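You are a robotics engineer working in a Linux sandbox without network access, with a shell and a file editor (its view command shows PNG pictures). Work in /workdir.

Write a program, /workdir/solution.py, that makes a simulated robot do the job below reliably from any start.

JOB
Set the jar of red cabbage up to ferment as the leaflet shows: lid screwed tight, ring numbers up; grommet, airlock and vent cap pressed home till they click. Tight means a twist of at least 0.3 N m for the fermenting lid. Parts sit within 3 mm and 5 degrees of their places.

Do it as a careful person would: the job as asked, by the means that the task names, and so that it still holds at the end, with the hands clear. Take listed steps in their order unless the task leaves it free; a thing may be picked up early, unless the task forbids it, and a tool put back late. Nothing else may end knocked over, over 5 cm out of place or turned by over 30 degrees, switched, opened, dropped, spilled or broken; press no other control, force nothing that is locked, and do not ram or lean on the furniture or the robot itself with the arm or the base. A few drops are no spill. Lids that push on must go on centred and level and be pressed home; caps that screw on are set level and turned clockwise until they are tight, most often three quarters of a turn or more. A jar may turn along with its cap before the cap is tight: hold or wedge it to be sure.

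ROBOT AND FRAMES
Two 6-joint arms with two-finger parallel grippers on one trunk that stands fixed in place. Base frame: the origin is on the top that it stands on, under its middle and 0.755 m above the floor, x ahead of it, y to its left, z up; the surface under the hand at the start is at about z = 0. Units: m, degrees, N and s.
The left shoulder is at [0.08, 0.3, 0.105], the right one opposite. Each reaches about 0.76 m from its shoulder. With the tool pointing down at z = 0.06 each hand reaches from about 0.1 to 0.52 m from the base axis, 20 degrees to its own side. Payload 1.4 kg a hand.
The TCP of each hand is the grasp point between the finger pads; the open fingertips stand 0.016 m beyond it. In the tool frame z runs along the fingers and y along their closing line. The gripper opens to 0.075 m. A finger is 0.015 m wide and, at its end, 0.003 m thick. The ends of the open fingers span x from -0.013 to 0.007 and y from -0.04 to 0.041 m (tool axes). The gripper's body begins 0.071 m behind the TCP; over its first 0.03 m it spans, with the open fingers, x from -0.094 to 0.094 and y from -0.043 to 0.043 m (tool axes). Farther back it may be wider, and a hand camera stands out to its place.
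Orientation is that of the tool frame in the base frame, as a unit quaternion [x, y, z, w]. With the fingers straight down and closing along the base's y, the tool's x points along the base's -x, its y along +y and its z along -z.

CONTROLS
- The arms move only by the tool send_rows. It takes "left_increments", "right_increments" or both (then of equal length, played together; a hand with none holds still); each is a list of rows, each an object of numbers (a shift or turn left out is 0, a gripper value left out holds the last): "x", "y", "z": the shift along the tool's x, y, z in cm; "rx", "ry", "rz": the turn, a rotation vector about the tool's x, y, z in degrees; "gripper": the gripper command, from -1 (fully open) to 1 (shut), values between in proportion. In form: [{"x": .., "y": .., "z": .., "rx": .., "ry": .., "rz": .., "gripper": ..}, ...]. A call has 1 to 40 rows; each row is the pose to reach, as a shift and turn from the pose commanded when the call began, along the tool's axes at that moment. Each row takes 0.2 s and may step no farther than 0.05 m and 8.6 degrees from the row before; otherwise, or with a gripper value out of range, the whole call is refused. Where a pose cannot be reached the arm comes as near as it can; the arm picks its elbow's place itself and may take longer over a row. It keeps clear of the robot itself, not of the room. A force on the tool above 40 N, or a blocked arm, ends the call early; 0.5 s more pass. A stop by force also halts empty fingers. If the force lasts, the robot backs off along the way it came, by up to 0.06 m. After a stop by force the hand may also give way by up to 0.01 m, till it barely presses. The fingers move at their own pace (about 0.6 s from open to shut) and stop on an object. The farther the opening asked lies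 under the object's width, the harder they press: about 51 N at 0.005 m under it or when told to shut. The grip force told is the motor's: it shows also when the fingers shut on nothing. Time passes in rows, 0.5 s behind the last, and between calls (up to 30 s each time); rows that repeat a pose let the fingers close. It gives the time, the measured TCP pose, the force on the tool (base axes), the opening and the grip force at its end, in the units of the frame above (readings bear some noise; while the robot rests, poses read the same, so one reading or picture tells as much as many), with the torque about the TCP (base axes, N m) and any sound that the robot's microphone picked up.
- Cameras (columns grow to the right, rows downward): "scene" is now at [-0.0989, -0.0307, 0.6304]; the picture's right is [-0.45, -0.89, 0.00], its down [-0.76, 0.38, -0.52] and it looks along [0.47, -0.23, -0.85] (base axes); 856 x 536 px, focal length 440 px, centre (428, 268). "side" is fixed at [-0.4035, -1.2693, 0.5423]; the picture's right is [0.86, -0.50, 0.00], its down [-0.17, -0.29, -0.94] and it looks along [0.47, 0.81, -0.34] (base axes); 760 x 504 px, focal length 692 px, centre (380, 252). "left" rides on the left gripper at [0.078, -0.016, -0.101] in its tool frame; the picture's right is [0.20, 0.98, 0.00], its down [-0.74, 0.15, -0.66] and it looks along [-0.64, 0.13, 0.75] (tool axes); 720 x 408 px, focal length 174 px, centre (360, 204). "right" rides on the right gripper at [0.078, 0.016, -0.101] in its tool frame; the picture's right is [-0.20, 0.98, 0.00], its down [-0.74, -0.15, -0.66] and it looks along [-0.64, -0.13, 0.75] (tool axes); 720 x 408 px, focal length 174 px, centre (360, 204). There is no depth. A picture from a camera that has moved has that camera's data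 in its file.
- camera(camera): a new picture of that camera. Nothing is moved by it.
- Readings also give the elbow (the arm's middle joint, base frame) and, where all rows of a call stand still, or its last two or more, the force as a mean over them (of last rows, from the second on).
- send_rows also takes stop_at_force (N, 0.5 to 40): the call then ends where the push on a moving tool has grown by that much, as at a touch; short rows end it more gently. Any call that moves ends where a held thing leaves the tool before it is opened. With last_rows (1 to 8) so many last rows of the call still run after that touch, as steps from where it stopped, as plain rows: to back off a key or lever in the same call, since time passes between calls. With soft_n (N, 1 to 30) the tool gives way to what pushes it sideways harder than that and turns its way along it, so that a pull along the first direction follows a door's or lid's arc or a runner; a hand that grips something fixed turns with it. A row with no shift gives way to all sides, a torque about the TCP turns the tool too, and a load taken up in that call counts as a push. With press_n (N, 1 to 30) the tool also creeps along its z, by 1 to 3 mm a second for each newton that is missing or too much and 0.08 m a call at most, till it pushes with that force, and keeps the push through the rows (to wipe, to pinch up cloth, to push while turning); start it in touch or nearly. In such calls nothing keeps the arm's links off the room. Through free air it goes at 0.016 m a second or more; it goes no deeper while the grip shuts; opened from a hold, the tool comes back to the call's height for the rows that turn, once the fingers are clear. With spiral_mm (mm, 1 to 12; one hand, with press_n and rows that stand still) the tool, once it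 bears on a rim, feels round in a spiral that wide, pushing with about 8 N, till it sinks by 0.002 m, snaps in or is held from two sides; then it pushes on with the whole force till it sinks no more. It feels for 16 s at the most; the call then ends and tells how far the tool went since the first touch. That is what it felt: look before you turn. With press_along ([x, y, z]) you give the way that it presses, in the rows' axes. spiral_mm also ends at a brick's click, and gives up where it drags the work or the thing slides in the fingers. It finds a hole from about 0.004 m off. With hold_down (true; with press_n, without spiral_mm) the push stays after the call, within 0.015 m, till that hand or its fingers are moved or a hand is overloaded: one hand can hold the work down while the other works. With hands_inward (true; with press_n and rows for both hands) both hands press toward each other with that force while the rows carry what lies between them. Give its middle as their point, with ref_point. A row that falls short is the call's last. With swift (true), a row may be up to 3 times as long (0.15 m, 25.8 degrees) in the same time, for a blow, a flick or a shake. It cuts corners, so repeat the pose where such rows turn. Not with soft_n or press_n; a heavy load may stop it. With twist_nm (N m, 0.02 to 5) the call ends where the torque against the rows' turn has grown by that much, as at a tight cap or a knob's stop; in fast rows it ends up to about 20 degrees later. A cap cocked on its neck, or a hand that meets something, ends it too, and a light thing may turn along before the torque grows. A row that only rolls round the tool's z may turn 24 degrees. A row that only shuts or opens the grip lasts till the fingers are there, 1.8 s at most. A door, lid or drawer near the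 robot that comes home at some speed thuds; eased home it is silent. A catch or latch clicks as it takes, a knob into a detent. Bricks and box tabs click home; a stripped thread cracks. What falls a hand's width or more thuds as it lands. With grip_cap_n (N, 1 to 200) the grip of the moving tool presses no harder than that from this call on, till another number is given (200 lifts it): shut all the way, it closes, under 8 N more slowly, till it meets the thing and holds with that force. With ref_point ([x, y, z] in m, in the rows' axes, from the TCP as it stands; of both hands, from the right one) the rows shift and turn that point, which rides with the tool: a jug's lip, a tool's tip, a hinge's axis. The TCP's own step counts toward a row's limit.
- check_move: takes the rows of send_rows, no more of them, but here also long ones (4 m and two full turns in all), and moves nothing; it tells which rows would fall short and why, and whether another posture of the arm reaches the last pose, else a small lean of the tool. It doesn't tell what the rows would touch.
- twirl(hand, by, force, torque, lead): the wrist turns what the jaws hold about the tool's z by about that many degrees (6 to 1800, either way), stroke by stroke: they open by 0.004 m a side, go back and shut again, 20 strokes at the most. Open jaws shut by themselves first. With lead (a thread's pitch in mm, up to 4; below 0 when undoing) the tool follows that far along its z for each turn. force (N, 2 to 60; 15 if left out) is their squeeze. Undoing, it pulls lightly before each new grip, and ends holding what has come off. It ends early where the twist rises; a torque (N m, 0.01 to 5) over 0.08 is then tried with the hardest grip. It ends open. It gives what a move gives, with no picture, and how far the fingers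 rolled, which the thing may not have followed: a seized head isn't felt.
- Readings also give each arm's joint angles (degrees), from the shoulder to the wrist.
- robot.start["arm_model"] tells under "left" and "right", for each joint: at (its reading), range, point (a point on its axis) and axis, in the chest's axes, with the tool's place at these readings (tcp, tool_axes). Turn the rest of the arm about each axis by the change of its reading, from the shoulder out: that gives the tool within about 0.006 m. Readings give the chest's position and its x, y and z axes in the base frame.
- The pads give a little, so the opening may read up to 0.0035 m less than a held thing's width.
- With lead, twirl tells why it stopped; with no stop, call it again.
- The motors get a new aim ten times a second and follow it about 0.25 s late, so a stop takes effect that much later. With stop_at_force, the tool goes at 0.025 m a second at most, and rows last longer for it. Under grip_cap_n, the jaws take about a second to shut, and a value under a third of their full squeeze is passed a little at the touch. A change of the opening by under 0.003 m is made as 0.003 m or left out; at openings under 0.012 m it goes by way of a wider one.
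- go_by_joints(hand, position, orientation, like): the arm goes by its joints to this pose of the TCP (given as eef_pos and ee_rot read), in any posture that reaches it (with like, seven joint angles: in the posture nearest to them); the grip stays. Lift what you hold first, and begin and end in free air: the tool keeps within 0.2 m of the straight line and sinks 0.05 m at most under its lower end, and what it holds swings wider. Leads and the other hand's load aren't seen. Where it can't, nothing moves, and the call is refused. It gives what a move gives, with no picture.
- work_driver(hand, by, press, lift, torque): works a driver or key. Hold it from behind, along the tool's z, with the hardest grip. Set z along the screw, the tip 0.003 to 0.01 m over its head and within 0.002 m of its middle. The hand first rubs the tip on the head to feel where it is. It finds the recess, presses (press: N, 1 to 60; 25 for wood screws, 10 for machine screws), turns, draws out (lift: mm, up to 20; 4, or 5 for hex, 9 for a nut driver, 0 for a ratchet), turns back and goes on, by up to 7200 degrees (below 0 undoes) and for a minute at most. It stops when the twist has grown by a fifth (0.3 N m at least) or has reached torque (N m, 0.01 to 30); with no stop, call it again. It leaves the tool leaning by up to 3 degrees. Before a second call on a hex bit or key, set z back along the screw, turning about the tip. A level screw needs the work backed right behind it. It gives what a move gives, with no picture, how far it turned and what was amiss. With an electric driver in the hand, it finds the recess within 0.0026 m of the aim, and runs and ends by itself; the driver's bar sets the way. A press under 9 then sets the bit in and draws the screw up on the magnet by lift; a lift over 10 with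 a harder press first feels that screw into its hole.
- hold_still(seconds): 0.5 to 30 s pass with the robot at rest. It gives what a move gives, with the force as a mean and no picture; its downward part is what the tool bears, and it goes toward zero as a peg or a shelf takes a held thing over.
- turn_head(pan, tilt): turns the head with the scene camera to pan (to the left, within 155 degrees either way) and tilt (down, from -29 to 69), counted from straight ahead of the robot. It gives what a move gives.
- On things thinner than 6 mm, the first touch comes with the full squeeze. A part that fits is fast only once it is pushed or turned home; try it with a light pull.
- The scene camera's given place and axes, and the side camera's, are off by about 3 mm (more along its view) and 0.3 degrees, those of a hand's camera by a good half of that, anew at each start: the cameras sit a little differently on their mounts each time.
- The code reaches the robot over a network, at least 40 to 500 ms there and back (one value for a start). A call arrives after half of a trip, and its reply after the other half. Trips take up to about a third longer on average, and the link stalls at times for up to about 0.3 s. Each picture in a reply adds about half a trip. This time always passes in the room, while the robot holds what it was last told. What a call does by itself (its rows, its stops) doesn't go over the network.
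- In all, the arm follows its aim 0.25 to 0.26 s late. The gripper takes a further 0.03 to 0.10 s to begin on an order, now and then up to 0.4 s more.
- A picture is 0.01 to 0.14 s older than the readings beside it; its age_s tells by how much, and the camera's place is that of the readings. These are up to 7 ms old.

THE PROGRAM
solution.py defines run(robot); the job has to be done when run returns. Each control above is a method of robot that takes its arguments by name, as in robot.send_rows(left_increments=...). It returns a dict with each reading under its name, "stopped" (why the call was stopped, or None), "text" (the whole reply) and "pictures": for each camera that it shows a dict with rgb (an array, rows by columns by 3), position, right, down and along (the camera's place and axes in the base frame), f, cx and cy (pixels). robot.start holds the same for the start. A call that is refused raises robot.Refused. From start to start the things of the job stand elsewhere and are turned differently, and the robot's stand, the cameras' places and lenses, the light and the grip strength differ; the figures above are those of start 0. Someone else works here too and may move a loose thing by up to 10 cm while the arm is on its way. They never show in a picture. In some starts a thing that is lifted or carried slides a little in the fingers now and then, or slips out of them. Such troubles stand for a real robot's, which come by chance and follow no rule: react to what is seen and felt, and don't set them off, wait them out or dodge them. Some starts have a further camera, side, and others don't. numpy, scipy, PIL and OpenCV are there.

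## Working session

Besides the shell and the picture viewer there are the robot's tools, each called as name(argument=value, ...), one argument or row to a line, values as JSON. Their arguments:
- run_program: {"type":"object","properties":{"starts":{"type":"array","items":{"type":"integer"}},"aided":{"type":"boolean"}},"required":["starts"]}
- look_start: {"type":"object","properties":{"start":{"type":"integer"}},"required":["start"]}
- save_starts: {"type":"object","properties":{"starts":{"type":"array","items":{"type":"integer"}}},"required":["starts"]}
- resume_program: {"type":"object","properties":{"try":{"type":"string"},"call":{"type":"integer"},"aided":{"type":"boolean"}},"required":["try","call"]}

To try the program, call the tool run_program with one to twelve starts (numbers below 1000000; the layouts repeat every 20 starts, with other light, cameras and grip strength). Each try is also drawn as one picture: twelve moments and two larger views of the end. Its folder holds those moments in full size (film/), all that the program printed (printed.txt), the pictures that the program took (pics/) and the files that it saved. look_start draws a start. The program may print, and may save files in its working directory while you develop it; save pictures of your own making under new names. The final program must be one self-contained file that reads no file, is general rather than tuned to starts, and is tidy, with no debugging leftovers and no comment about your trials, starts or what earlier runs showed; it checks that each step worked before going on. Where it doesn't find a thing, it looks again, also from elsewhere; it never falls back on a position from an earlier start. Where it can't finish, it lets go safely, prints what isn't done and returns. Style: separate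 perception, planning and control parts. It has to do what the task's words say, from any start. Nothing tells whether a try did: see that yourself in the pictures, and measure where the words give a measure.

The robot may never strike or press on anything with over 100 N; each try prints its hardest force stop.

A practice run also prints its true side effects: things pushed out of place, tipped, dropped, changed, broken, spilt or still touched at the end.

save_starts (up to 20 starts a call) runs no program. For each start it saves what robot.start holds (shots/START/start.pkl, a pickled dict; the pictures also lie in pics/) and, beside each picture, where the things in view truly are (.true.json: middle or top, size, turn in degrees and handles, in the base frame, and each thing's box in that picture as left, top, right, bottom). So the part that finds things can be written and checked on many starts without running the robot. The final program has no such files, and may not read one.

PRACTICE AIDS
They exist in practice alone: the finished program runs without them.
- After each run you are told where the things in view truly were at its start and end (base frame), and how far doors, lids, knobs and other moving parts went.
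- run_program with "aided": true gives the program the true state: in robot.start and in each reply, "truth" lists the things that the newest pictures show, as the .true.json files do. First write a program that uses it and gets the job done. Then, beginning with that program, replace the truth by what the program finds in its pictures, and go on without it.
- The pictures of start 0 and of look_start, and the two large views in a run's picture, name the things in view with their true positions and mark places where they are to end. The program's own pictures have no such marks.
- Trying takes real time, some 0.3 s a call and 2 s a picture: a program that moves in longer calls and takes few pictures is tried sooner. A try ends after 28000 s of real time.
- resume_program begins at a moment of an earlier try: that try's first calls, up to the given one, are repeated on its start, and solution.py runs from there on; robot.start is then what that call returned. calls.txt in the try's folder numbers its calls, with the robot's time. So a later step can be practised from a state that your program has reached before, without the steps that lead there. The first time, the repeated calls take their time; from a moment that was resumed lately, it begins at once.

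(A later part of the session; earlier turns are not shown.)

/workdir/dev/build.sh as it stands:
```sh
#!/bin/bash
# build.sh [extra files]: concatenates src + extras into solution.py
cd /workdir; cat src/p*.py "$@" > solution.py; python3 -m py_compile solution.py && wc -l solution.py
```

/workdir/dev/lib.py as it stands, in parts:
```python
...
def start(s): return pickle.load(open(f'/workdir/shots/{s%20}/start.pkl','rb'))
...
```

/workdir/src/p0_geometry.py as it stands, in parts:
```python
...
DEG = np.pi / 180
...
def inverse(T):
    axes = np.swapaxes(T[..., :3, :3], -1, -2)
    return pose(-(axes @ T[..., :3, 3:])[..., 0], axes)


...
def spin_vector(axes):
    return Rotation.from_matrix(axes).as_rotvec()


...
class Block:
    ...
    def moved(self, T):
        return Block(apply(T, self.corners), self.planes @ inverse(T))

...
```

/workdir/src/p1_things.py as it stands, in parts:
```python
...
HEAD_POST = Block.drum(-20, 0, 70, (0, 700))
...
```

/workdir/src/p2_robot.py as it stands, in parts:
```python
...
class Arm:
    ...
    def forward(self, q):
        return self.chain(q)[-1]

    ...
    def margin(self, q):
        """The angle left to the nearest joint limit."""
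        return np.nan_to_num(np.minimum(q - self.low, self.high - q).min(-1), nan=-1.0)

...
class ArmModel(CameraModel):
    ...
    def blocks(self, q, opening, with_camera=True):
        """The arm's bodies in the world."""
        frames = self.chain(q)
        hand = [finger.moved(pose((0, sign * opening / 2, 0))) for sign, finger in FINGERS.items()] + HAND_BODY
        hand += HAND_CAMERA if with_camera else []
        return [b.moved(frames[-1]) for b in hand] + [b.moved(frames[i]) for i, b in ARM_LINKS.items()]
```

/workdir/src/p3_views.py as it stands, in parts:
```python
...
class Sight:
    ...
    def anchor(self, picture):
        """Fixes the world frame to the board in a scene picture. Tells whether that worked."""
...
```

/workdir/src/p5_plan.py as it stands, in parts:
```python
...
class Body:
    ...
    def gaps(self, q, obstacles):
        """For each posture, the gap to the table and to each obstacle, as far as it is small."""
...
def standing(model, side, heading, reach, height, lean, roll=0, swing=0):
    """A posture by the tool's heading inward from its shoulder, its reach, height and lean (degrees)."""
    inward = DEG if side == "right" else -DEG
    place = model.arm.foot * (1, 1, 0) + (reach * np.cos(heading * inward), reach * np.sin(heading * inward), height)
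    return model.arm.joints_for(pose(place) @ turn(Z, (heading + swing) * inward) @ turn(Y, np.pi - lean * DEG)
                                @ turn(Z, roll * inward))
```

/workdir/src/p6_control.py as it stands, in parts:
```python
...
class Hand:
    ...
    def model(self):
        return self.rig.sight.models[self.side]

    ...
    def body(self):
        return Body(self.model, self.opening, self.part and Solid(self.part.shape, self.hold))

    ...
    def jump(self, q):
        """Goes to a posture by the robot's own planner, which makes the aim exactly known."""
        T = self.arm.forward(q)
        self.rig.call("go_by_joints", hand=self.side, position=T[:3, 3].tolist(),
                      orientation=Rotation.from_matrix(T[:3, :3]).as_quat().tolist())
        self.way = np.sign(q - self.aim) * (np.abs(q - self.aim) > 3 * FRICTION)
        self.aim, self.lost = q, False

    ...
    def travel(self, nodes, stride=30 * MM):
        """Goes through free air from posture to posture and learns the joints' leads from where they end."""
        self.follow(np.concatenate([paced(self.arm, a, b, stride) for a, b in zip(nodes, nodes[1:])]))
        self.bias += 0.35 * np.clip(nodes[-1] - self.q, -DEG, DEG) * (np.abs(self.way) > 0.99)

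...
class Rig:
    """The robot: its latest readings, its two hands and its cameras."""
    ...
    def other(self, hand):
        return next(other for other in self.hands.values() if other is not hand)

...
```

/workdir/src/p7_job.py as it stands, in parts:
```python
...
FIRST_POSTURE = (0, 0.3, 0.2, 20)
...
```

```bash
cd /workdir; cat runs/015_start7/log.txt; cat runs/015_start1/log.txt | tail -12; tail -22 runs/015_start2/log.txt
```

```text
  pic 1 left fit 0.57
spot press plate plate q0.93 (m0.94 s0.92 sh3.0) at [-53.1 134.6  32.4] tilt 1.1 | true [-55. 135.  33.] tilt 0
spot day counter ring ring q0.95 (m0.94 s0.96 sh1.0) at [-126.3 -126.8    8.5] tilt 28.4 | true [-129. -124.   14.] tilt 21
spot vent cap cap q0.59 (m0.47 s0.67 sh3.3) at [ 96.5 -33.8  16.1] tilt 1.6 | true [ 95. -34.  18.] tilt 0
spot airlock float float q0.90 (m0.83 s0.94 sh4.0) at [  12.2 -196.4   25.3] tilt 1.7 | true [  12. -196.   26.] tilt 0
spot stoneware weight weight q0.63 (m0.51 s0.71 sh3.6) at [129.2  55.2  25.1] tilt 19.1 | true [129.  54.  25.] tilt 19
spot fermenting lid lid q0.93 (m0.93 s0.92 sh2.6) at [-66.6 248.9  35.8] tilt 0.4 | true [-67. 249.  37.] tilt 0
spot airlock airlock q0.93 (m0.91 s0.94 sh4.0) at [ 182.1 -145.8   17.4] tilt 89.8 | true [ 183. -146.   16.] tilt 90
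spot grommet grommet q0.83 (m0.75 s0.89 sh2.4) at [-112.6  -57.    18.8] tilt 2.1 | true [-114.  -57.   21.] tilt 0
== press plate t=33 call 20 cpu 6
grasp right lean 22 cost 1.3
  look c22 pics [12, 11, 4] plate q0.91 (m0.95 s0.88 sh3.0) at [-53.6 134.5  33. ] tilt 0.2 | true [-55. 135.  33.] tilt 0
  look c25 pics [13, 12] plate q0.85 (m0.90 s0.82 sh2.0) at [-53.6 135.4  33. ] tilt 0.2 | true [-55. 135.  33.] tilt 0
  at grasp [ 0.52  0.07  0.4  -0.19  0.49  0.26]
  look c29 pics [14, 12, 13] plate q0.85 (m0.88 s0.83 sh2.9) at [-53.5 135.2  33.1] tilt 0.0 | true [-55. 135.  33.] tilt 0
  at grasp [-0.11  0.28  1.05  0.53  0.33 -0.34]
  closed 11.8 force 29.0
  lifted c36 pics [15] plate q0.78 (m0.90 s0.83 sh0.8) at [-52.9 134.2  85.2] tilt 0.6 | true [-54. 134.  85.] tilt 1 moved [-0.28 -0.42 -0.15  0.28 -0.28]
  watcher left
  measure c41 pics [16, 17] plate q0.82 (m0.77 s0.85 sh1.6) at [ -1.8  -0.3 170.7] tilt 1.1 | true [ -2.   1. 170.] tilt 1 moved [-0.34 -0.01  0.46 -0.48  0.37]
       jar q0.58 (m0.40 s0.70 sh1.2) at [  0.3  -1.3 135.4] tilt 0.1
  offset [-2.2   0.63 15.37] entry 2.2 tilt 1.3
  poised [ 0.09 -0.03  0.    0.19  0.07  0.24  0.  ]
  measure c48 pics [18, 19] plate q0.82 (m0.78 s0.85 sh1.7) at [  1.2  -2.3 159.4] tilt 0.4 | true [  1.  -1. 159.] tilt 0 moved [ 0.12 -0.06 -0.03  0.01 -0.14]
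       jar q0.60 (m0.41 s0.73 sh1.2) at [  0.4  -1.4 134.8] tilt 0.1
  offset [ 0.9  -1.03  4.64] entry 2.2 tilt 0.5
  poised [-0.49  0.38 -0.    0.17  0.18  0.1   0.  ]
  lowered [ 0.81  0.05 -1.78] [-0.6, -1.4, 0.4]
  measure c54 pics [20, 21] plate q0.78 (m0.72 s0.83 sh1.4) at [  1.   -0.  153.2] tilt 0.4 | true [  1.   1. 153.] tilt 1 moved [-0.14  0.05  0.24 -0.21 -0.96]
       jar q0.72 (m0.56 s0.83 sh1.8) at [  0.3  -0.9 134.9] tilt 0.2
  offset [ 0.56  0.8  -1.58] entry 2.2 tilt 0.3
  down [ -0.89   0.24 -37.86] [2.9, 2.3, 0.9]
  pushed 3 [ -2.12  -1.23 -39.28] [0.7, -0.1, 2.1] open 11.8
  pushed 5 [ -1.87  -1.38 -41.  ] [0.9, 1.9, 6.3] open 11.8
  measure c59 pics [22, 23] plate q0.39 (m0.41 s0.71 sh0.3) at [ -0.4  -2.1 112.8] tilt 2.2 | true [ -2.  -1. 114.] tilt 2 moved [ 0.8  -0.23 -1.4   1.25  1.35]
       jar q0.59 (m0.38 s0.74 sh1.6) at [  0.7  -0.7 134.4] tilt 0.0
  offset [ -1.83  -1.65 -41.49] entry 2.2 tilt 2.2
  inspect c64 pics [24, 25] plate q0.38 (m0.35 s0.69 sh0.4) at [ -0.7  -1.6 111.7] tilt 0.4 | true [ -1.  -1. 113.] tilt 0
       jar q0.68 (m0.44 s0.83 sh2.0) at [  0.8  -0.5 134.2] tilt 0.1
  ended [ -1.62  -1.05 -42.41] seat -36.0 tilt 0.5
== stoneware weight t=91 call 64 cpu 9
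grasp left lean 30 cost 4.5
  look c67 pics [26, 11, 2] weight q0.66 (m0.55 s0.73 sh2.9) at [129.5  54.   24.5] tilt 18.5 | true [129.  54.  25.] tilt 19
  look c70 pics [27, 26] weight q0.85 (m0.67 s0.98 sh2.0) at [129.4  54.1  24. ] tilt 18.2 | true [129.  54.  25.] tilt 19
  at grasp [ 0.82  1.46  1.8  -0.05  0.27 -0.42]
  look c76 pics [28, 26, 27] weight q0.81 (m0.56 s0.97 sh2.9) at [129.6  54.4  23.7] tilt 18.3 | true [129.  54.  25.] tilt 19
  at grasp [ 0.86  0.64  0.29  2.36  0.42 -0.97]
  closed 25.1 force 52.9
  lifted c83 pics [29] weight q0.74 (m0.59 s0.93 sh0.9) at [137.4  64.4  83. ] tilt 19.3 | true [136.  63.  84.] tilt 20 moved [-0.59  0.86  0.27  0.32  0.77]
  watcher right
  measure c88 pics [30, 31] weight q0.76 (m0.64 s0.84 sh1.6) at [  1.1  -0.7 160.7] tilt 2.0 | true [  0.  -2. 162.] tilt 1 moved [ 0.41 -0.07 -0.18  0.54  1.39]
       plate q0.30 (m0.27 s0.65 sh0.2) at [ -1.4  -1.5 110.2] tilt 1.1 | true [ -1.  -1. 113.] tilt 0
  offset [ 3.41 -0.56 55.94] entry 42.0 tilt 1.8
  poised [ 0.08  0.19  0.   -0.28 -0.04 -0.25 -0.  ]
  measure c92 pics [32, 33] weight q0.74 (m0.65 s0.80 sh1.7) at [ -3.5  -2.4 151.2] tilt 1.5 | true [ -4.  -3. 153.] tilt 1 moved [-0.05 -0.02  0.01 -0.24 -0.2 ]
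       plate q0.00 (m0.00 s0.00 sh0.0) at [ -1.4  -1.5 110.2] tilt 1.1 | true [ -1.  -1. 113.] tilt 0
  offset [-1.29  0.52 46.55] entry 42.0 tilt 0.5
  poised [ 0.12  0.16  0.   -0.29 -0.35 -0.29 -0.01]
  lowered [-0.79 -0.55 39.87] [-2.2, 4.3, -2.8]
  measure c101 pics [34, 35] weight q0.67 (m0.48 s0.79 sh1.7) at [ -2.3  -3.4 144.3] tilt 2.8 | true [ -3.  -3. 146.] tilt 2 moved [-0.44  0.02  0.15 -0.12 -0.1 ]
       plate q0.00 (m0.00 s0.00 sh0.0) at [ -1.4  -1.5 110.2] tilt 1.1 | true [ -1.  -1. 113.] tilt 0
  offset [-0.77 -0.9  39.66] entry 42.0 tilt 1.7
  down [ 0.77 -1.1   5.84] [2.6, -3.0, 2.0]
  pushed 3 [0.09 1.06 5.11] [-1.9, 4.6, -0.6] open 25.1
  pushed 5 [0.31 1.59 4.42] [1.2, -0.4, 4.3] open 25.1
  measure c106 pics [36, 37] weight q0.49 (m0.19 s0.73 sh0.9) at [ -3.   -1.9 109.8] tilt 1.1 | true [ -4.  -1. 112.] tilt 1 moved [-0.91 -0.    0.22 -0.45 -0.08]
       plate q0.17 (m0.00 s0.49 sh0.1) at [ -2.   -1.3 109.1] tilt 1.4 | true [ -2.  -1. 113.] tilt 1
  offset [-1.22  0.24  6.21] entry 42.0 tilt 0.6
  inspect c111 pics [38, 39] weight q0.65 (m0.50 s0.76 sh1.2) at [ -2.   -1.7 109. ] tilt 0.8 | true [ -3.  -1. 111.] tilt 0
       plate q0.52 (m0.82 s0.83 sh0.3) at [ -0.8  -1.2 108.6] tilt 2.1 | true [ -2.  -1. 113.] tilt 0
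  ended [-1.85  0.13  5.96] seat 2.6 tilt 2.7
== fermenting lid t=151 call 111 cpu 12
grasp right lean 25 cost 3.7
  look c114 pics [40, 11, 8] lid q0.89 (m0.84 s0.92 sh3.0) at [-66.5 248.6  36.3] tilt 0.5 | true [-67. 249.  37.] tilt 0
  look c117 pics [41, 40] lid q0.85 (m0.76 s0.91 sh2.0) at [-66.6 248.7  36.3] tilt 0.5 | true [-67. 249.  37.] tilt 0
  at grasp [ 0.65  0.83  1.41 -0.26  0.3  -0.21]
  look c123 pics [42, 40, 41] lid q0.80 (m0.71 s0.87 sh2.9) at [-66.7 248.7  36.2] tilt 0.5 | true [-67. 249.  37.] tilt 0
  at grasp [-1.    0.54  0.69 -0.65  0.02  0.23]
  closed 44.8 force 52.7
  lifted c130 pics [43] lid q0.76 (m0.81 s0.79 sh0.9) at [-66.1 250.5  96.4] tilt 0.7 | true [-66. 251.  97.] tilt 1 moved [-0.44 -0.37  0.41 -0.59  0.58]
  watcher left
  measure c135 pics [44, 45] lid q0.58 (m0.52 s0.62 sh1.6) at [  1.5   0.4 175.2] tilt 0.9 | true [  1.  -1. 175.] tilt 0 moved [-0.5   0.04  0.19 -0.26  0.76]
       jar q0.46 (m0.30 s0.64 sh0.8) at [ -0.8   1.  136.5] tilt 0.2
  offset [ 2.41 -1.   15.22] entry 2.2 tilt 0.8
  poised [ 0.23 -0.67  0.   -0.65  0.23  0.08 -0.  ]
  measure c139 pics [46, 47] lid q0.60 (m0.46 s0.69 sh1.7) at [ -1.5   1.5 168.7] tilt 0.1 | true [ -1.   0. 169.] tilt 1 moved [-0.11 -0.04 -0.04 -0.27  0.05]
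       jar q0.38 (m0.31 s0.70 sh0.4) at [ -0.7   1.4 136.9] tilt 0.2
  offset [-0.79  0.06  8.38] entry 2.2 tilt 0.1
  poised [ 0.04 -0.46  0.   -0.22  0.21  0.14 -0.  ]
  lowered [ 1.29  1.04 -0.13] [-3.3, -1.3, -1.4]
  measure c148 pics [48, 49] lid q0.56 (m0.42 s0.66 sh1.7) at [  0.8   3.5 160.7] tilt 1.5 | true [  1.   2. 160.] tilt 2 moved [ 0.02  0.07  0.13 -0.03 -0.11]
       jar q0.00 (m0.00 s0.00 sh0.0) at [ -0.7   1.4 136.9] tilt 0.2
  offset [0.98 1.74 0.45] entry 2.2 tilt 1.3
  poised [ 0.07  0.09 -0.    0.06  0.45  0.24 -0.  ]
  lowered [ 0.67  0.84 -0.93] [-1.4, 0.2, -0.4]
  measure c158 pics [50, 51] lid q0.56 (m0.42 s0.65 sh1.7) at [  1.3   2.8 159.7] tilt 2.5 | true [  1.   1. 159.] tilt 3 moved [-0.01  0.03 -0.06 -0.1   0.03]
       jar q0.00 (m0.00 s0.00 sh0.0) at [ -0.7   1.4 136.9] tilt 0.2
  offset [ 1.03  0.8  -0.56] entry 2.2 tilt 2.4
  down [ 0.66 -0.28 -7.09] [1.8, 2.3, 5.8]
  pushed 3 [ 2.19 -0.06 -7.24] [-1.5, 0.0, 0.7] open 44.8
  pushed 5 [ 1.87 -0.2  -7.67] [-2.8, -0.5, 4.6] open 44.8
  measure c163 pics [52, 53] lid q0.57 (m0.47 s0.64 sh1.7) at [  1.4   1.7 153.5] tilt 0.2 | true [  1.   0. 152.] tilt 0 moved [ 0.38 -0.1   0.06  0.2  -0.37]
       jar q0.00 (m0.00 s0.00 sh0.0) at [ -0.7   1.4 136.9] tilt 0.2
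  offset [ 2.11  0.25 -6.81] entry 2.2 tilt 0.1
  turned 6 lag 0.8 twist 0.25 [ 1.59  0.15 -6.58] [3.4, 1.1, 4.5] [0.05, -0.35, 0.17]
  turned 13 lag 1.1 twist 0.17 [ 0.59  1.17 -6.74] [4.4, 0.3, 5.4] [0.15, -0.31, 0.11]
  turned 20 lag 0.9 twist 0.17 [ 1.36  0.39 -6.9 ] [4.0, 3.4, 7.3] [-0.28, -0.28, 0.08]
  turned 26 lag 1.0 twist 0.25 [ 1.03  0.69 -6.99] [0.7, -0.3, 2.5] [0.07, -0.31, 0.12]
  turned 32 lag 0.7 twist 0.05 [ 0.27  0.75 -7.05] [0.9, 1.4, 2.8] [-0.23, -0.02, 0.16]
  turned 39 lag 0.5 twist 0.06 [ 0.81  0.05 -7.08] [1.1, 2.2, 3.8] [-0.23, -0.12, 0.05]
  turned 46 lag 0.7 twist 0.13 [ 0.84 -0.19 -7.17] [-0.4, 1.3, 1.9] [-0.17, -0.12, 0.1]
  turned 52 lag 1.0 twist 0.16 [ 0.35  0.45 -7.07] [3.1, 2.2, 6.0] [-0.4, 0.11, 0.1]
  turned 59 lag 0.7 twist 0.13 [ 0.17  0.29 -6.99] [2.7, 1.6, 4.4] [-0.34, 0.04, 0.18]
  turned 65 lag 0.8 twist 0.16 [ 0.05  0.63 -7.04] [-1.1, -1.6, 0.0] [-0.22, 0.14, 0.13]
  turned 72 lag 0.8 twist 0.15 [ 0.18  0.78 -7.29] [-1.7, -2.3, 0.8] [-0.23, -0.01, 0.13]
  turned 78 lag 0.7 twist 0.08 [ 0.33  0.76 -7.29] [-2.7, -2.1, 0.2] [-0.07, -0.3, 0.11]
  turned 85 lag 0.7 twist 0.07 [ 0.05  0.98 -7.34] [-1.0, -1.6, 1.0] [0.0, -0.35, 0.14]
  turned 91 lag 0.8 twist 0.34 [-0.04  1.02 -7.33] [-0.5, -1.5, 1.5] [-0.24, 0.13, 0.1]
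  turned 98 lag 0.6 twist 0.14 [ 0.58  0.81 -7.61] [-3.6, -4.2, -1.4] [0.22, -0.4, 0.1]
  turned 104 lag 0.7 twist 0.21 [ 0.18  1.26 -7.66] [-1.8, -2.9, 0.1] [-0.07, -0.25, 0.14]
  turned 111 lag 0.6 twist 0.23 [ 0.54  0.81 -7.78] [-2.0, -1.2, 1.2] [-0.05, -0.34, 0.08]
  turned 117 lag 0.4 twist 0.08 [ 0.67  0.8  -7.94] [-3.6, -4.8, -2.1] [0.11, -0.14, 0.09]
  turned 124 lag 0.7 twist 0.31 [ 0.14  1.6  -7.96] [-3.0, -3.7, 0.2] [-0.02, 0.01, 0.13]
  turned 130 lag 0.7 twist 0.19 [-0.24  1.68 -7.98] [-1.6, -2.6, -1.4] [-0.16, -0.09, 0.12]
  measure c192 pics [54, 55] lid q0.75 (m0.67 s0.80 sh1.6) at [  0.    1.  150.1] tilt 0.5 | true [  0.   0. 150.] tilt 0 moved [ 0.45 -0.17 -0.47 -0.17 -0.61]
       jar q0.00 (m0.00 s0.00 sh0.0) at [ -0.7   1.4 136.9] tilt 0.2
  offset [  0.76  -0.56 -10.26] entry 2.2 tilt 0.3
  turned 137 lag 0.4 twist 0.29 [  1.06  -1.18 -10.65] [3.4, 2.0, 6.2] [-0.09, -0.08, 0.1]
  turned 143 lag 0.4 twist 0.38 [  0.77  -1.34 -10.77] [-0.5, 0.7, 2.2] [-0.22, 0.04, 0.11]
  turned 150 lag 0.3 twist 0.33 [  0.38  -0.79 -10.67] [4.0, 1.3, 7.1] [-0.03, 0.13, 0.12]
  turned 156 lag 0.1 twist 0.16 [  0.28  -0.81 -10.69] [5.4, 1.4, 7.5] [-0.02, 0.21, 0.18]
  turned 163 lag 0.2 twist 0.27 [  0.36  -1.06 -10.8 ] [4.0, 1.1, 4.4] [0.11, 0.13, 0.12]
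  turned 169 lag 0.2 twist 0.14 [  0.39  -1.21 -10.87] [4.2, 2.6, 5.5] [-0.31, 0.28, 0.08]
  turned 176 lag 0.4 twist 0.26 [  0.23  -1.12 -11.07] [3.1, 0.9, 4.9] [-0.14, -0.06, 0.1]
  turned 182 lag 0.2 twist 0.16 [  0.19  -0.97 -11.17] [1.8, -2.5, 3.4] [0.11, 0.01, 0.1]
  turned 189 lag 0.4 twist 0.21 [  0.22  -1.23 -11.13] [2.6, 0.6, 4.7] [0.14, -0.04, 0.11]
  turned 195 lag 0.2 twist 0.10 [  0.02  -1.23 -11.11] [3.7, 0.7, 6.8] [0.02, 0.16, 0.11]
  turned 202 lag 0.0 twist 0.07 [ -0.08  -1.18 -11.27] [0.8, -2.4, 4.0] [0.19, 0.07, 0.08]
  turned 208 lag 0.1 twist 0.10 [ -0.06  -1.31 -11.24] [0.3, -1.4, 2.9] [0.05, 0.2, 0.12]
  turned 215 lag 0.3 twist 0.15 [  0.15  -1.04 -11.25] [-4.3, -4.3, -0.2] [0.32, -0.35, 0.13]
  turned 221 lag 0.4 twist 0.19 [ -0.16  -0.96 -11.32] [-1.7, -4.5, 0.1] [0.13, -0.03, 0.09]
  turned 228 lag 0.2 twist 0.21 [ -0.25  -0.89 -11.37] [-1.5, -4.2, -1.3] [0.16, -0.1, 0.14]
  turned 234 lag 0.2 twist 0.14 [ -0.32  -0.56 -11.3 ] [-1.5, -4.1, 0.4] [0.41, -0.17, 0.15]
  turned 241 lag 0.1 twist 0.20 [ -0.61  -0.31 -11.45] [-2.0, -4.9, 0.8] [0.38, -0.23, 0.11]
  turned 247 lag -0.1 twist 0.20 [ -0.67   0.05 -11.32] [0.1, -1.7, 1.2] [0.3, -0.16, 0.11]
  turned 254 lag 0.3 twist 0.24 [ -0.57   0.3  -11.38] [-2.0, -2.3, 0.0] [0.28, -0.33, 0.08]
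  turned 260 lag 0.1 twist 0.18 [ -0.58   0.46 -11.66] [-2.3, -4.9, 1.0] [0.41, -0.29, 0.07]
  turned 267 lag 0.2 twist 0.43 [ -1.01   0.65 -11.72] [-1.8, -4.0, -0.7] [0.14, -0.31, 0.09]
  turned 273 lag -0.1 twist 0.37 [ -0.91   0.89 -11.74] [-2.7, -3.9, -0.3] [0.23, -0.31, 0.07]
  measure c221 pics [56, 57] lid q0.76 (m0.67 s0.82 sh1.6) at [ -0.4   1.4 148.1] tilt 0.5 | true [  0.   0. 149.] tilt 0 moved [ 2.35  1.39 -0.36  1.14 -0.32]
       jar q0.00 (m0.00 s0.00 sh0.0) at [ -0.7   1.4 136.9] tilt 0.2
  offset [  0.36  -0.06 -12.19] entry 2.2 tilt 0.4
  turned 280 lag 0.6 twist 0.25 [  0.98  -0.62 -12.69] [1.5, 0.9, 3.4] [-0.05, -0.12, 0.13]
  turned 286 lag 0.7 twist 0.16 [  0.08   0.29 -12.53] [3.3, 1.1, 6.1] [-0.07, -0.16, 0.1]
  turned 293 lag 0.7 twist 0.12 [  0.03   0.21 -12.62] [2.6, 1.0, 5.9] [0.16, -0.27, 0.1]
  turned 299 lag 0.9 twist 0.16 [  0.15  -0.   -12.63] [5.8, 2.4, 6.8] [-0.23, 0.01, 0.12]
  turned 306 lag 1.0 twist 0.34 [  0.45  -0.49 -12.73] [3.1, 2.5, 6.9] [-0.07, -0.31, 0.14]
  turned 312 lag 1.0 twist 0.28 [ -0.34   0.12 -12.75] [2.5, 0.5, 3.2] [0.09, -0.25, 0.14]
  turned 319 lag 0.7 twist 0.20 [ -0.53   0.03 -12.91] [1.4, -0.4, 2.5] [-0.01, 0.0, 0.17]
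  turned 325 lag 1.0 twist 0.24 [ -0.33  -0.33 -12.9 ] [3.6, 1.9, 5.6] [-0.18, -0.04, 0.17]
  turned 332 lag 0.9 twist 0.17 [ -0.5   -0.18 -13.02] [2.1, 0.0, 5.4] [-0.02, -0.14, 0.12]
  turned 338 lag 0.8 twist 0.15 [ -0.35  -0.43 -13.07] [2.2, 3.0, 5.3] [-0.32, 0.04, 0.14]
  turned 345 lag 0.9 twist 0.14 [ -0.43   0.05 -13.1 ] [1.3, 0.4, 5.7] [0.07, -0.16, 0.13]
  turned 351 lag 0.8 twist 0.15 [ -0.71   0.   -13.23] [1.7, 2.4, 5.0] [-0.03, -0.19, 0.12]
  turned 358 lag 0.5 twist 0.05 [ -0.81   0.09 -13.29] [-2.6, -2.9, 0.2] [-0.08, -0.15, 0.14]
  turned 364 lag 0.6 twist 0.06 [ -0.83  -0.01 -13.2 ] [-1.5, -1.8, -0.5] [0.07, -0.18, 0.13]
  turned 371 lag 0.8 twist 0.16 [ -1.03   0.28 -13.14] [0.4, -1.5, 2.0] [-0.03, -0.16, 0.17]
  turned 377 lag 0.4 twist 0.06 [ -0.99   0.24 -13.26] [-3.6, -3.9, -0.7] [0.1, -0.02, 0.05]
  turned 384 lag 0.5 twist 0.08 [ -1.11   0.24 -13.45] [-2.9, -4.8, 0.0] [0.22, -0.27, 0.14]
  turned 390 lag 0.8 twist 0.22 [ -1.13   0.56 -13.5 ] [-1.9, -3.7, 2.3] [0.08, 0.05, 0.13]
  turned 397 lag 0.7 twist 0.21 [ -1.32   0.79 -13.45] [-0.1, -2.5, 1.8] [0.17, -0.08, 0.11]
  turned 403 lag 0.9 twist 0.37 [ -1.38   0.86 -13.62] [-1.1, -3.1, 0.9] [-0.02, -0.03, 0.08]
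  turned 410 lag 0.4 twist 0.25 [ -1.21   0.8  -13.53] [-1.5, -3.2, 0.5] [0.12, 0.08, 0.09]
  turned 416 lag 0.5 twist 0.37 [ -1.2    0.83 -13.66] [-2.1, -3.7, 0.5] [0.1, -0.11, 0.09]
  turned 423 lag -0.1 twist -0.12 [ -1.26   1.19 -13.68] [-1.7, -1.9, 2.4] [0.31, -0.21, 0.05]
  measure c252 pics [58, 59] lid q0.74 (m0.63 s0.82 sh1.6) at [ -0.5   1.4 146.5] tilt 0.6 | true [  0.   0. 147.] tilt 0 moved [-1.76  0.95 -0.41 -0.8   0.2 ]
       jar q0.00 (m0.00 s0.00 sh0.0) at [ -0.7   1.4 136.9] tilt 0.2
  offset [  0.37  -0.05 -13.8 ] entry 2.2 tilt 0.5
  turned 429 lag 0.8 twist 0.57 [  1.77  -1.01 -14.1 ] [2.2, 1.3, 5.1] [0.18, -0.33, 0.08]
  turned 436 lag 0.8 twist 0.26 [  0.56  -0.21 -14.04] [4.6, 1.6, 6.3] [-0.13, -0.05, 0.17]
  turned 442 lag 0.6 twist 0.05 [  0.22   0.06 -14.15] [4.1, 1.3, 7.7] [-0.07, -0.02, 0.11]
  turned 449 lag 0.7 twist 0.10 [  0.19  -0.03 -14.31] [2.5, 1.5, 7.6] [-0.13, -0.05, 0.14]
  turned 455 lag 0.4 twist 0.15 [  0.58  -0.46 -14.52] [1.6, 1.5, 6.8] [-0.09, -0.13, 0.16]
  turned 462 lag 0.7 twist 0.09 [  0.24  -0.04 -14.49] [0.5, -0.2, 3.3] [-0.09, -0.15, 0.15]
  turned 468 lag 0.7 twist 0.08 [  0.22  -0.28 -14.46] [3.7, 2.9, 7.5] [-0.22, 0.03, 0.12]
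  turned 475 lag 0.4 twist -0.11 [  0.05  -0.11 -14.29] [2.8, 1.4, 5.6] [-0.22, 0.02, 0.13]
  turned 481 lag 0.6 twist 0.04 [ -0.03  -0.24 -14.43] [1.0, -0.7, 2.7] [-0.1, 0.05, 0.14]
  turned 488 lag 0.5 twist 0.03 [ -0.11  -0.28 -14.82] [3.3, 1.0, 6.2] [-0.19, -0.02, 0.1]
  turned 494 lag 0.8 twist 0.11 [ -0.11  -0.44 -14.99] [-0.2, -0.9, 3.0] [-0.24, -0.06, 0.14]
  turned 501 lag 0.8 twist 0.11 [ -0.04  -0.39 -14.69] [0.9, 0.2, 3.4] [-0.16, -0.02, 0.11]
  turned 507 lag 0.7 twist 0.09 [ -0.05  -0.25 -14.65] [-0.8, -0.9, 1.8] [-0.1, -0.23, 0.12]
  turned 514 lag 0.7 twist 0.12 [ -0.22  -0.37 -14.77] [-0.2, -1.7, 0.8] [-0.14, -0.19, 0.15]
  turned 520 lag 1.1 twist 0.18 [ -0.4   -0.2  -14.82] [-1.6, -3.2, 0.0] [0.03, -0.16, 0.22]
  turned 527 lag 1.7 twist 0.43 [  0.01  -0.68 -14.86] [-2.0, -4.9, -0.2] [0.32, -0.01, 0.33]
  turned 533 lag 1.9 twist 0.35 [ -0.61  -0.03 -14.76] [-2.1, -4.7, 0.5] [0.35, -0.15, 0.44]
  turned 540 lag 2.4 twist 0.48 [ -0.55   0.06 -14.75] [-1.9, -4.8, -0.1] [0.47, -0.28, 0.52]
  turned 546 lag 2.6 twist 0.77 [  0.15  -0.6  -15.11] [-3.0, -5.3, -0.2] [0.46, -0.36, 0.51]
  watcher left
  inspect c277 pics [60, 61] lid q0.78 (m0.71 s0.83 sh2.0) at [ -0.2   2.  145.7] tilt 0.7 | true [  0.   0. 146.] tilt 0
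       jar q0.00 (m0.00 s0.00 sh0.0) at [ -0.7   1.4 136.9] tilt 0.2
  ended [  0.56   0.36 -14.59] seat -13.8 tilt 0.5
== day counter ring t=341 call 277 cpu 19
TROUBLE no hand can take the day counter ring
  look c22 pics [12, 11, 4] plate q0.89 (m0.94 s0.86 sh3.0) at [-99.4 117.3  32.8] tilt 0.1 | true [-101.  118.   33.] tilt 0
  look c25 pics [13, 12] plate q0.82 (m0.87 s0.79 sh2.0) at [-98.8 118.5  32.9] tilt 0.3 | true [-101.  118.   33.] tilt 0
  at grasp [-0.85 -0.79 -0.38 -0.52  0.18  0.  ]
  look c28 pics [14, 12, 13] plate q0.82 (m0.84 s0.80 sh3.0) at [-98.5 118.7  32.8] tilt 0.2 | true [-101.  118.   33.] tilt 0
  at grasp [-0.98 -0.26 -0.52 -0.49  0.07 -0.11]
  closed 11.7 force 27.4
  lifted c31 pics [15] plate q0.75 (m0.88 s0.78 sh0.8) at [-96.4 119.2  85.3] tilt 0.3 | true [-99. 119.  86.] tilt 0 moved [ 0.   -0.56  0.22 -0.23 -0.31]
  watcher left
  measure c36 pics [16, 17] plate q0.86 (m0.85 s0.87 sh1.4) at [ -0.5  -1.3 171. ] tilt 0.8 | true [ -2.   0. 170.] tilt 1 moved [ 0.02 -0.1   0.06  0.17  0.16]
       jar q0.55 (m0.38 s0.66 sh1.2) at [  1.4  -1.1 135.6] tilt 0.4
  offset [-2.25 -0.18 15.58] entry 2.2 tilt 0.4
TROUBLE send_rows was refused: row 1 steps farther than a row can; nothing moved
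  measure c88 pics [32, 33] weight q0.81 (m0.68 s0.89 sh1.7) at [  0.7   0.8 153.7] tilt 0.3 | true [  0.  -1. 154.] tilt 1 moved [ 0.07  0.03 -0.06 -0.02 -0.19]
       plate q0.37 (m0.18 s0.66 sh0.6) at [  1.2  -0.1 113.3] tilt 1.2 | true [  0.  -1. 113.] tilt 0
  offset [ 0.97  1.12 45.92] entry 42.0 tilt 0.9
  poised [0.09 0.2  0.   0.19 0.07 0.08 0.  ]
  lowered [-1.39 -0.72 37.87] [-3.3, 3.7, -2.8]
  measure c92 pics [34, 35] weight q0.78 (m0.66 s0.86 sh1.7) at [  1.2  -2.4 146. ] tilt 1.3 | true [  0.  -3. 146.] tilt 1 moved [-0.   -0.18  0.01 -0.05  0.24]
       plate q0.38 (m0.09 s0.72 sh0.6) at [  1.2  -0.6 114.3] tilt 1.1 | true [  0.  -1. 113.] tilt 0
  offset [-0.92 -1.11 37.12] entry 42.0 tilt 1.5
  down [ 0.59 -0.19  3.15] [2.1, -2.1, 2.3]
  pushed 3 [0.55 0.23 2.61] [-1.8, 1.4, -1.1] open 24.8
  pushed 5 [0.25 1.16 2.41] [1.4, -0.8, 6.8] open 24.8
  measure c97 pics [36, 37] weight q0.57 (m0.24 s0.79 sh1.1) at [  1.9   0.4 112. ] tilt 0.6 | true [  0.   0. 111.] tilt 0 moved [ 0.03  0.24  0.02 -1.07 -0.59]
       plate q0.26 (m0.07 s0.47 sh0.6) at [  2.5  -1.3 116.2] tilt 2.6 | true [  1.  -1. 113.] tilt 0
  offset [1.26 2.19 1.38] entry 42.0 tilt 2.0
  inspect c102 pics [38, 39] weight q0.72 (m0.50 s0.87 sh1.4) at [  1.8  -0.1 112. ] tilt 0.5 | true [  0.   0. 111.] tilt 0
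       plate q0.34 (m0.19 s0.54 sh0.7) at [  3.3  -1.1 116.2] tilt 3.1 | true [  1.  -1. 113.] tilt 0
  ended [0.18 2.78 1.38] seat 2.6 tilt 2.8
== fermenting lid t=174 call 102 cpu 12
grasp left lean 25 cost 3.5
  look c105 pics [40, 11, 8] lid q0.92 (m0.92 s0.92 sh2.6) at [-78.9 293.1  36.3] tilt 0.5 | true [-79. 293.  37.] tilt 0
  key left hand out of reach, approached as far as the arm can row 2 (row 2: the arm would meet the robot's body; short by 0.01 m and 0.0 degrees)
TROUBLE left hand out of reach, approached as far as the arm can
```

View /workdir/runs/015_start7/film.png

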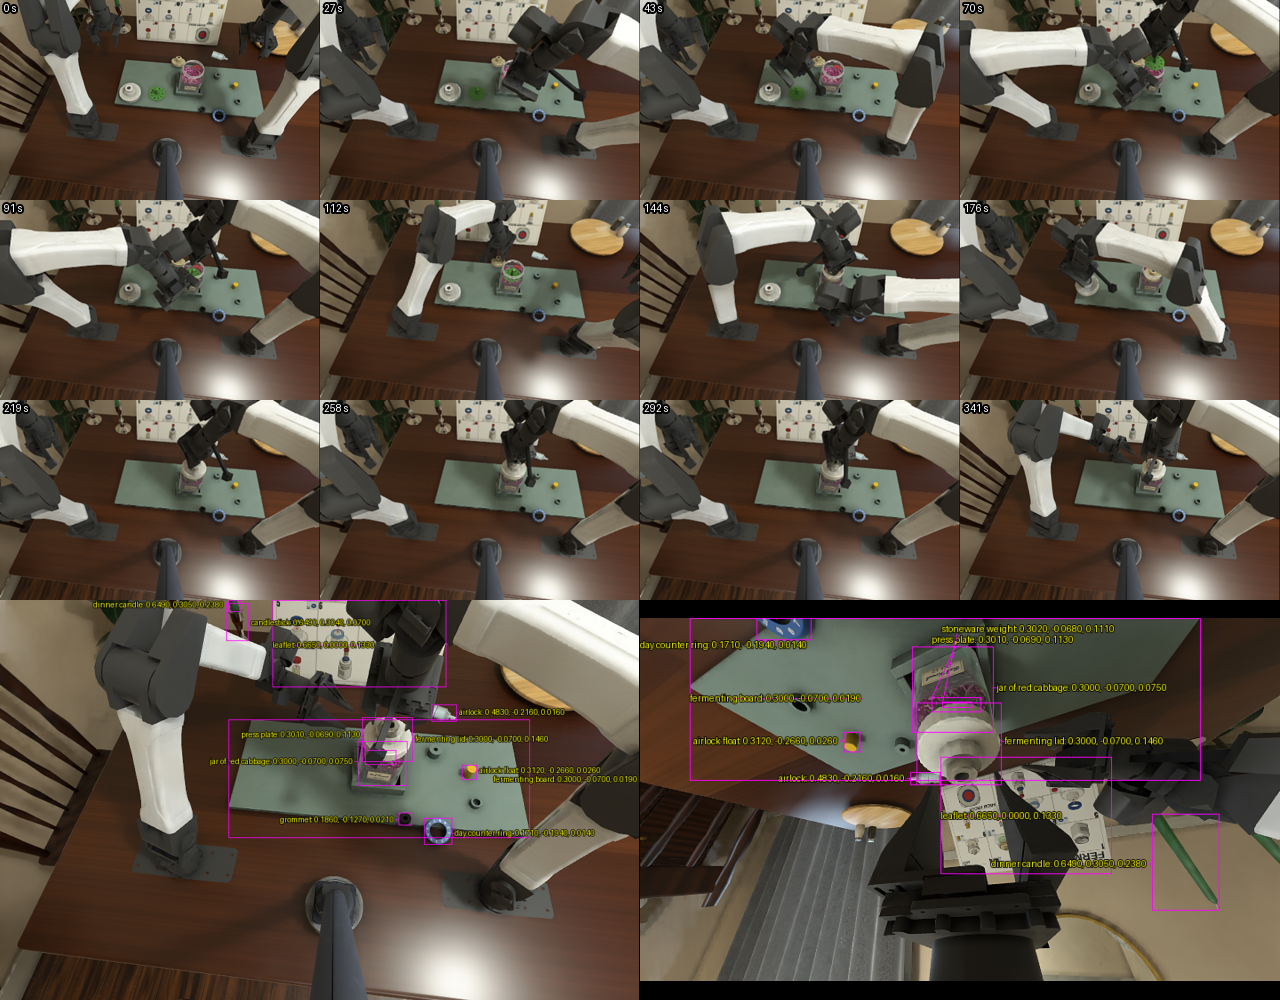

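```bash
cd /workdir && python3 -c "
import cv2,numpy as np
a=[cv2.imread('runs/015_start7/ov%d.jpg'%i) for i in (1,2)]
cv2.imwrite('v/a.png',np.vstack(a))"
```

```text
(no output)
```

View /workdir/v/a.png

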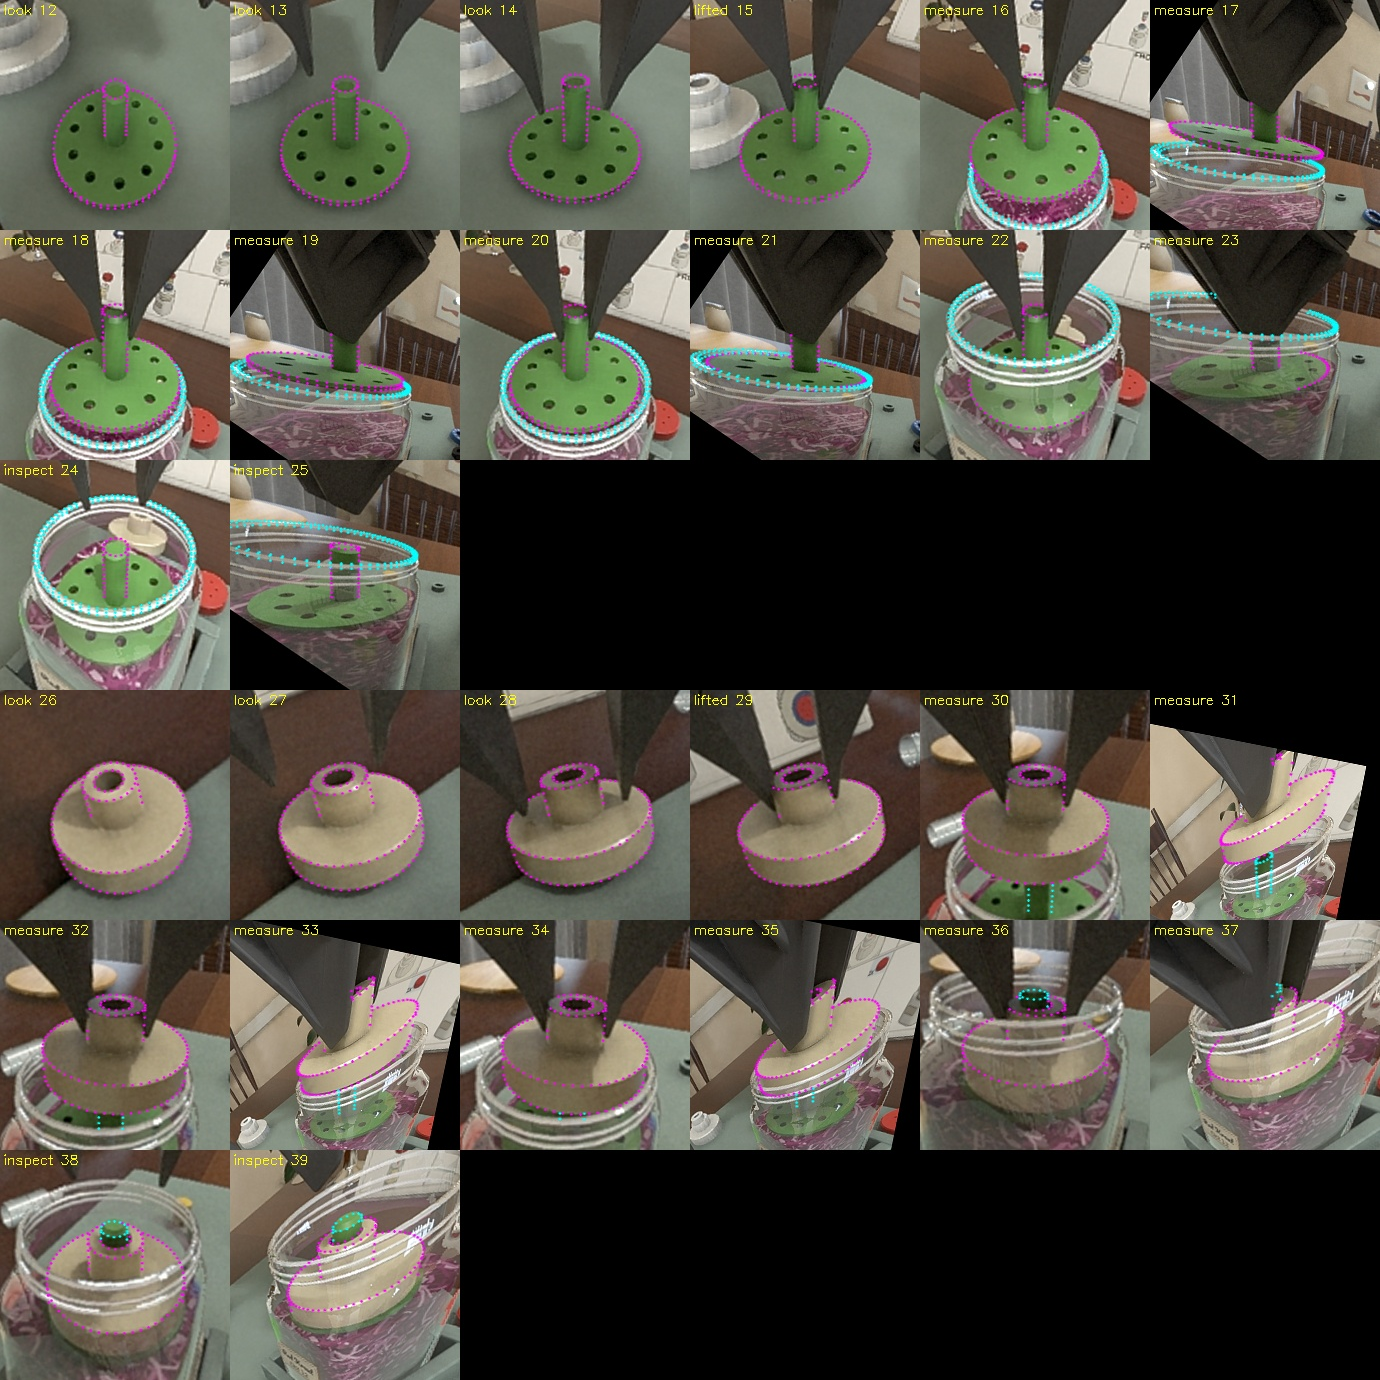

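```bash
cd /workdir && cat > dev/e7.py <<'E'
def run(robot):
    rig=Rig(robot); rig.sight.anchor(robot.start['pictures']['scene']); rng=np.random.default_rng(int(robot.start['left_eef_pos'][2]*1e5)); D=[]
    L,R=rig.hands['left'],rig.hands['right']
    for h in (L,R): h.jump(standing(h.model,h.side,*FIRST_POSTURE))
    def probe(h,q,kind):
        st=inverse(h.arm.forward(h.aim))@h.arm.forward(q)
        row=dict(zip(("x","y","z","rx","ry","rz"),np.r_[st[:3,3]*100,spin_vector(st[:3,:3])/DEG].tolist()))
        try: r=robot.check_move(**{h.side+'_increments':[row]})['text']
        except Exception as e: r='ERR '+str(e)
        D.append((kind,h.side,q,rig.other(h).q,r)); _pk.dump(D,open('probe.pkl','wb'))
    _pk.dump({k:v for k,v in robot.start.items() if k!='pictures'},open('start.pkl','wb'))
    n=0
    while n<130:
        q=standing(L.model,'left',rng.uniform(-30,90),rng.uniform(.08,.26),rng.uniform(.02,.2),rng.uniform(-30,45),rng.uniform(-100,100),rng.uniform(-40,40))
        if L.arm.margin(q)>3*DEG: probe(L,q,'self'); n+=1
    n=0
    while n<50:
        q=standing(L.model,'left',rng.uniform(50,95),rng.uniform(.2,.4),rng.uniform(.05,.25),rng.uniform(0,45),rng.uniform(-100,100),rng.uniform(-40,40))
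        if L.arm.margin(q)>3*DEG and -.02<L.body.gaps(q,[HEAD_POST.moved(rig.sight.base)])[0,0]<.0199: probe(L,q,'post'); n+=1
    qr=standing(R.model,'right',45,.3,.24,25); R.travel([R.q,qr]); n=0; B=R.model.blocks(R.q,R.opening)
    while n<70:
        q=standing(L.model,'left',rng.uniform(10,50),rng.uniform(.2,.4),rng.uniform(.15,.3),rng.uniform(10,55),rng.uniform(-100,100),rng.uniform(-40,40))
        if L.arm.margin(q)>3*DEG and -.03<L.body.gaps(q,B)[0,:-1].min()<.029: probe(L,q,'other'); n+=1
E
dev/build.sh dev/hooks.py dev/e7.py
```

```text
2072 solution.py
```

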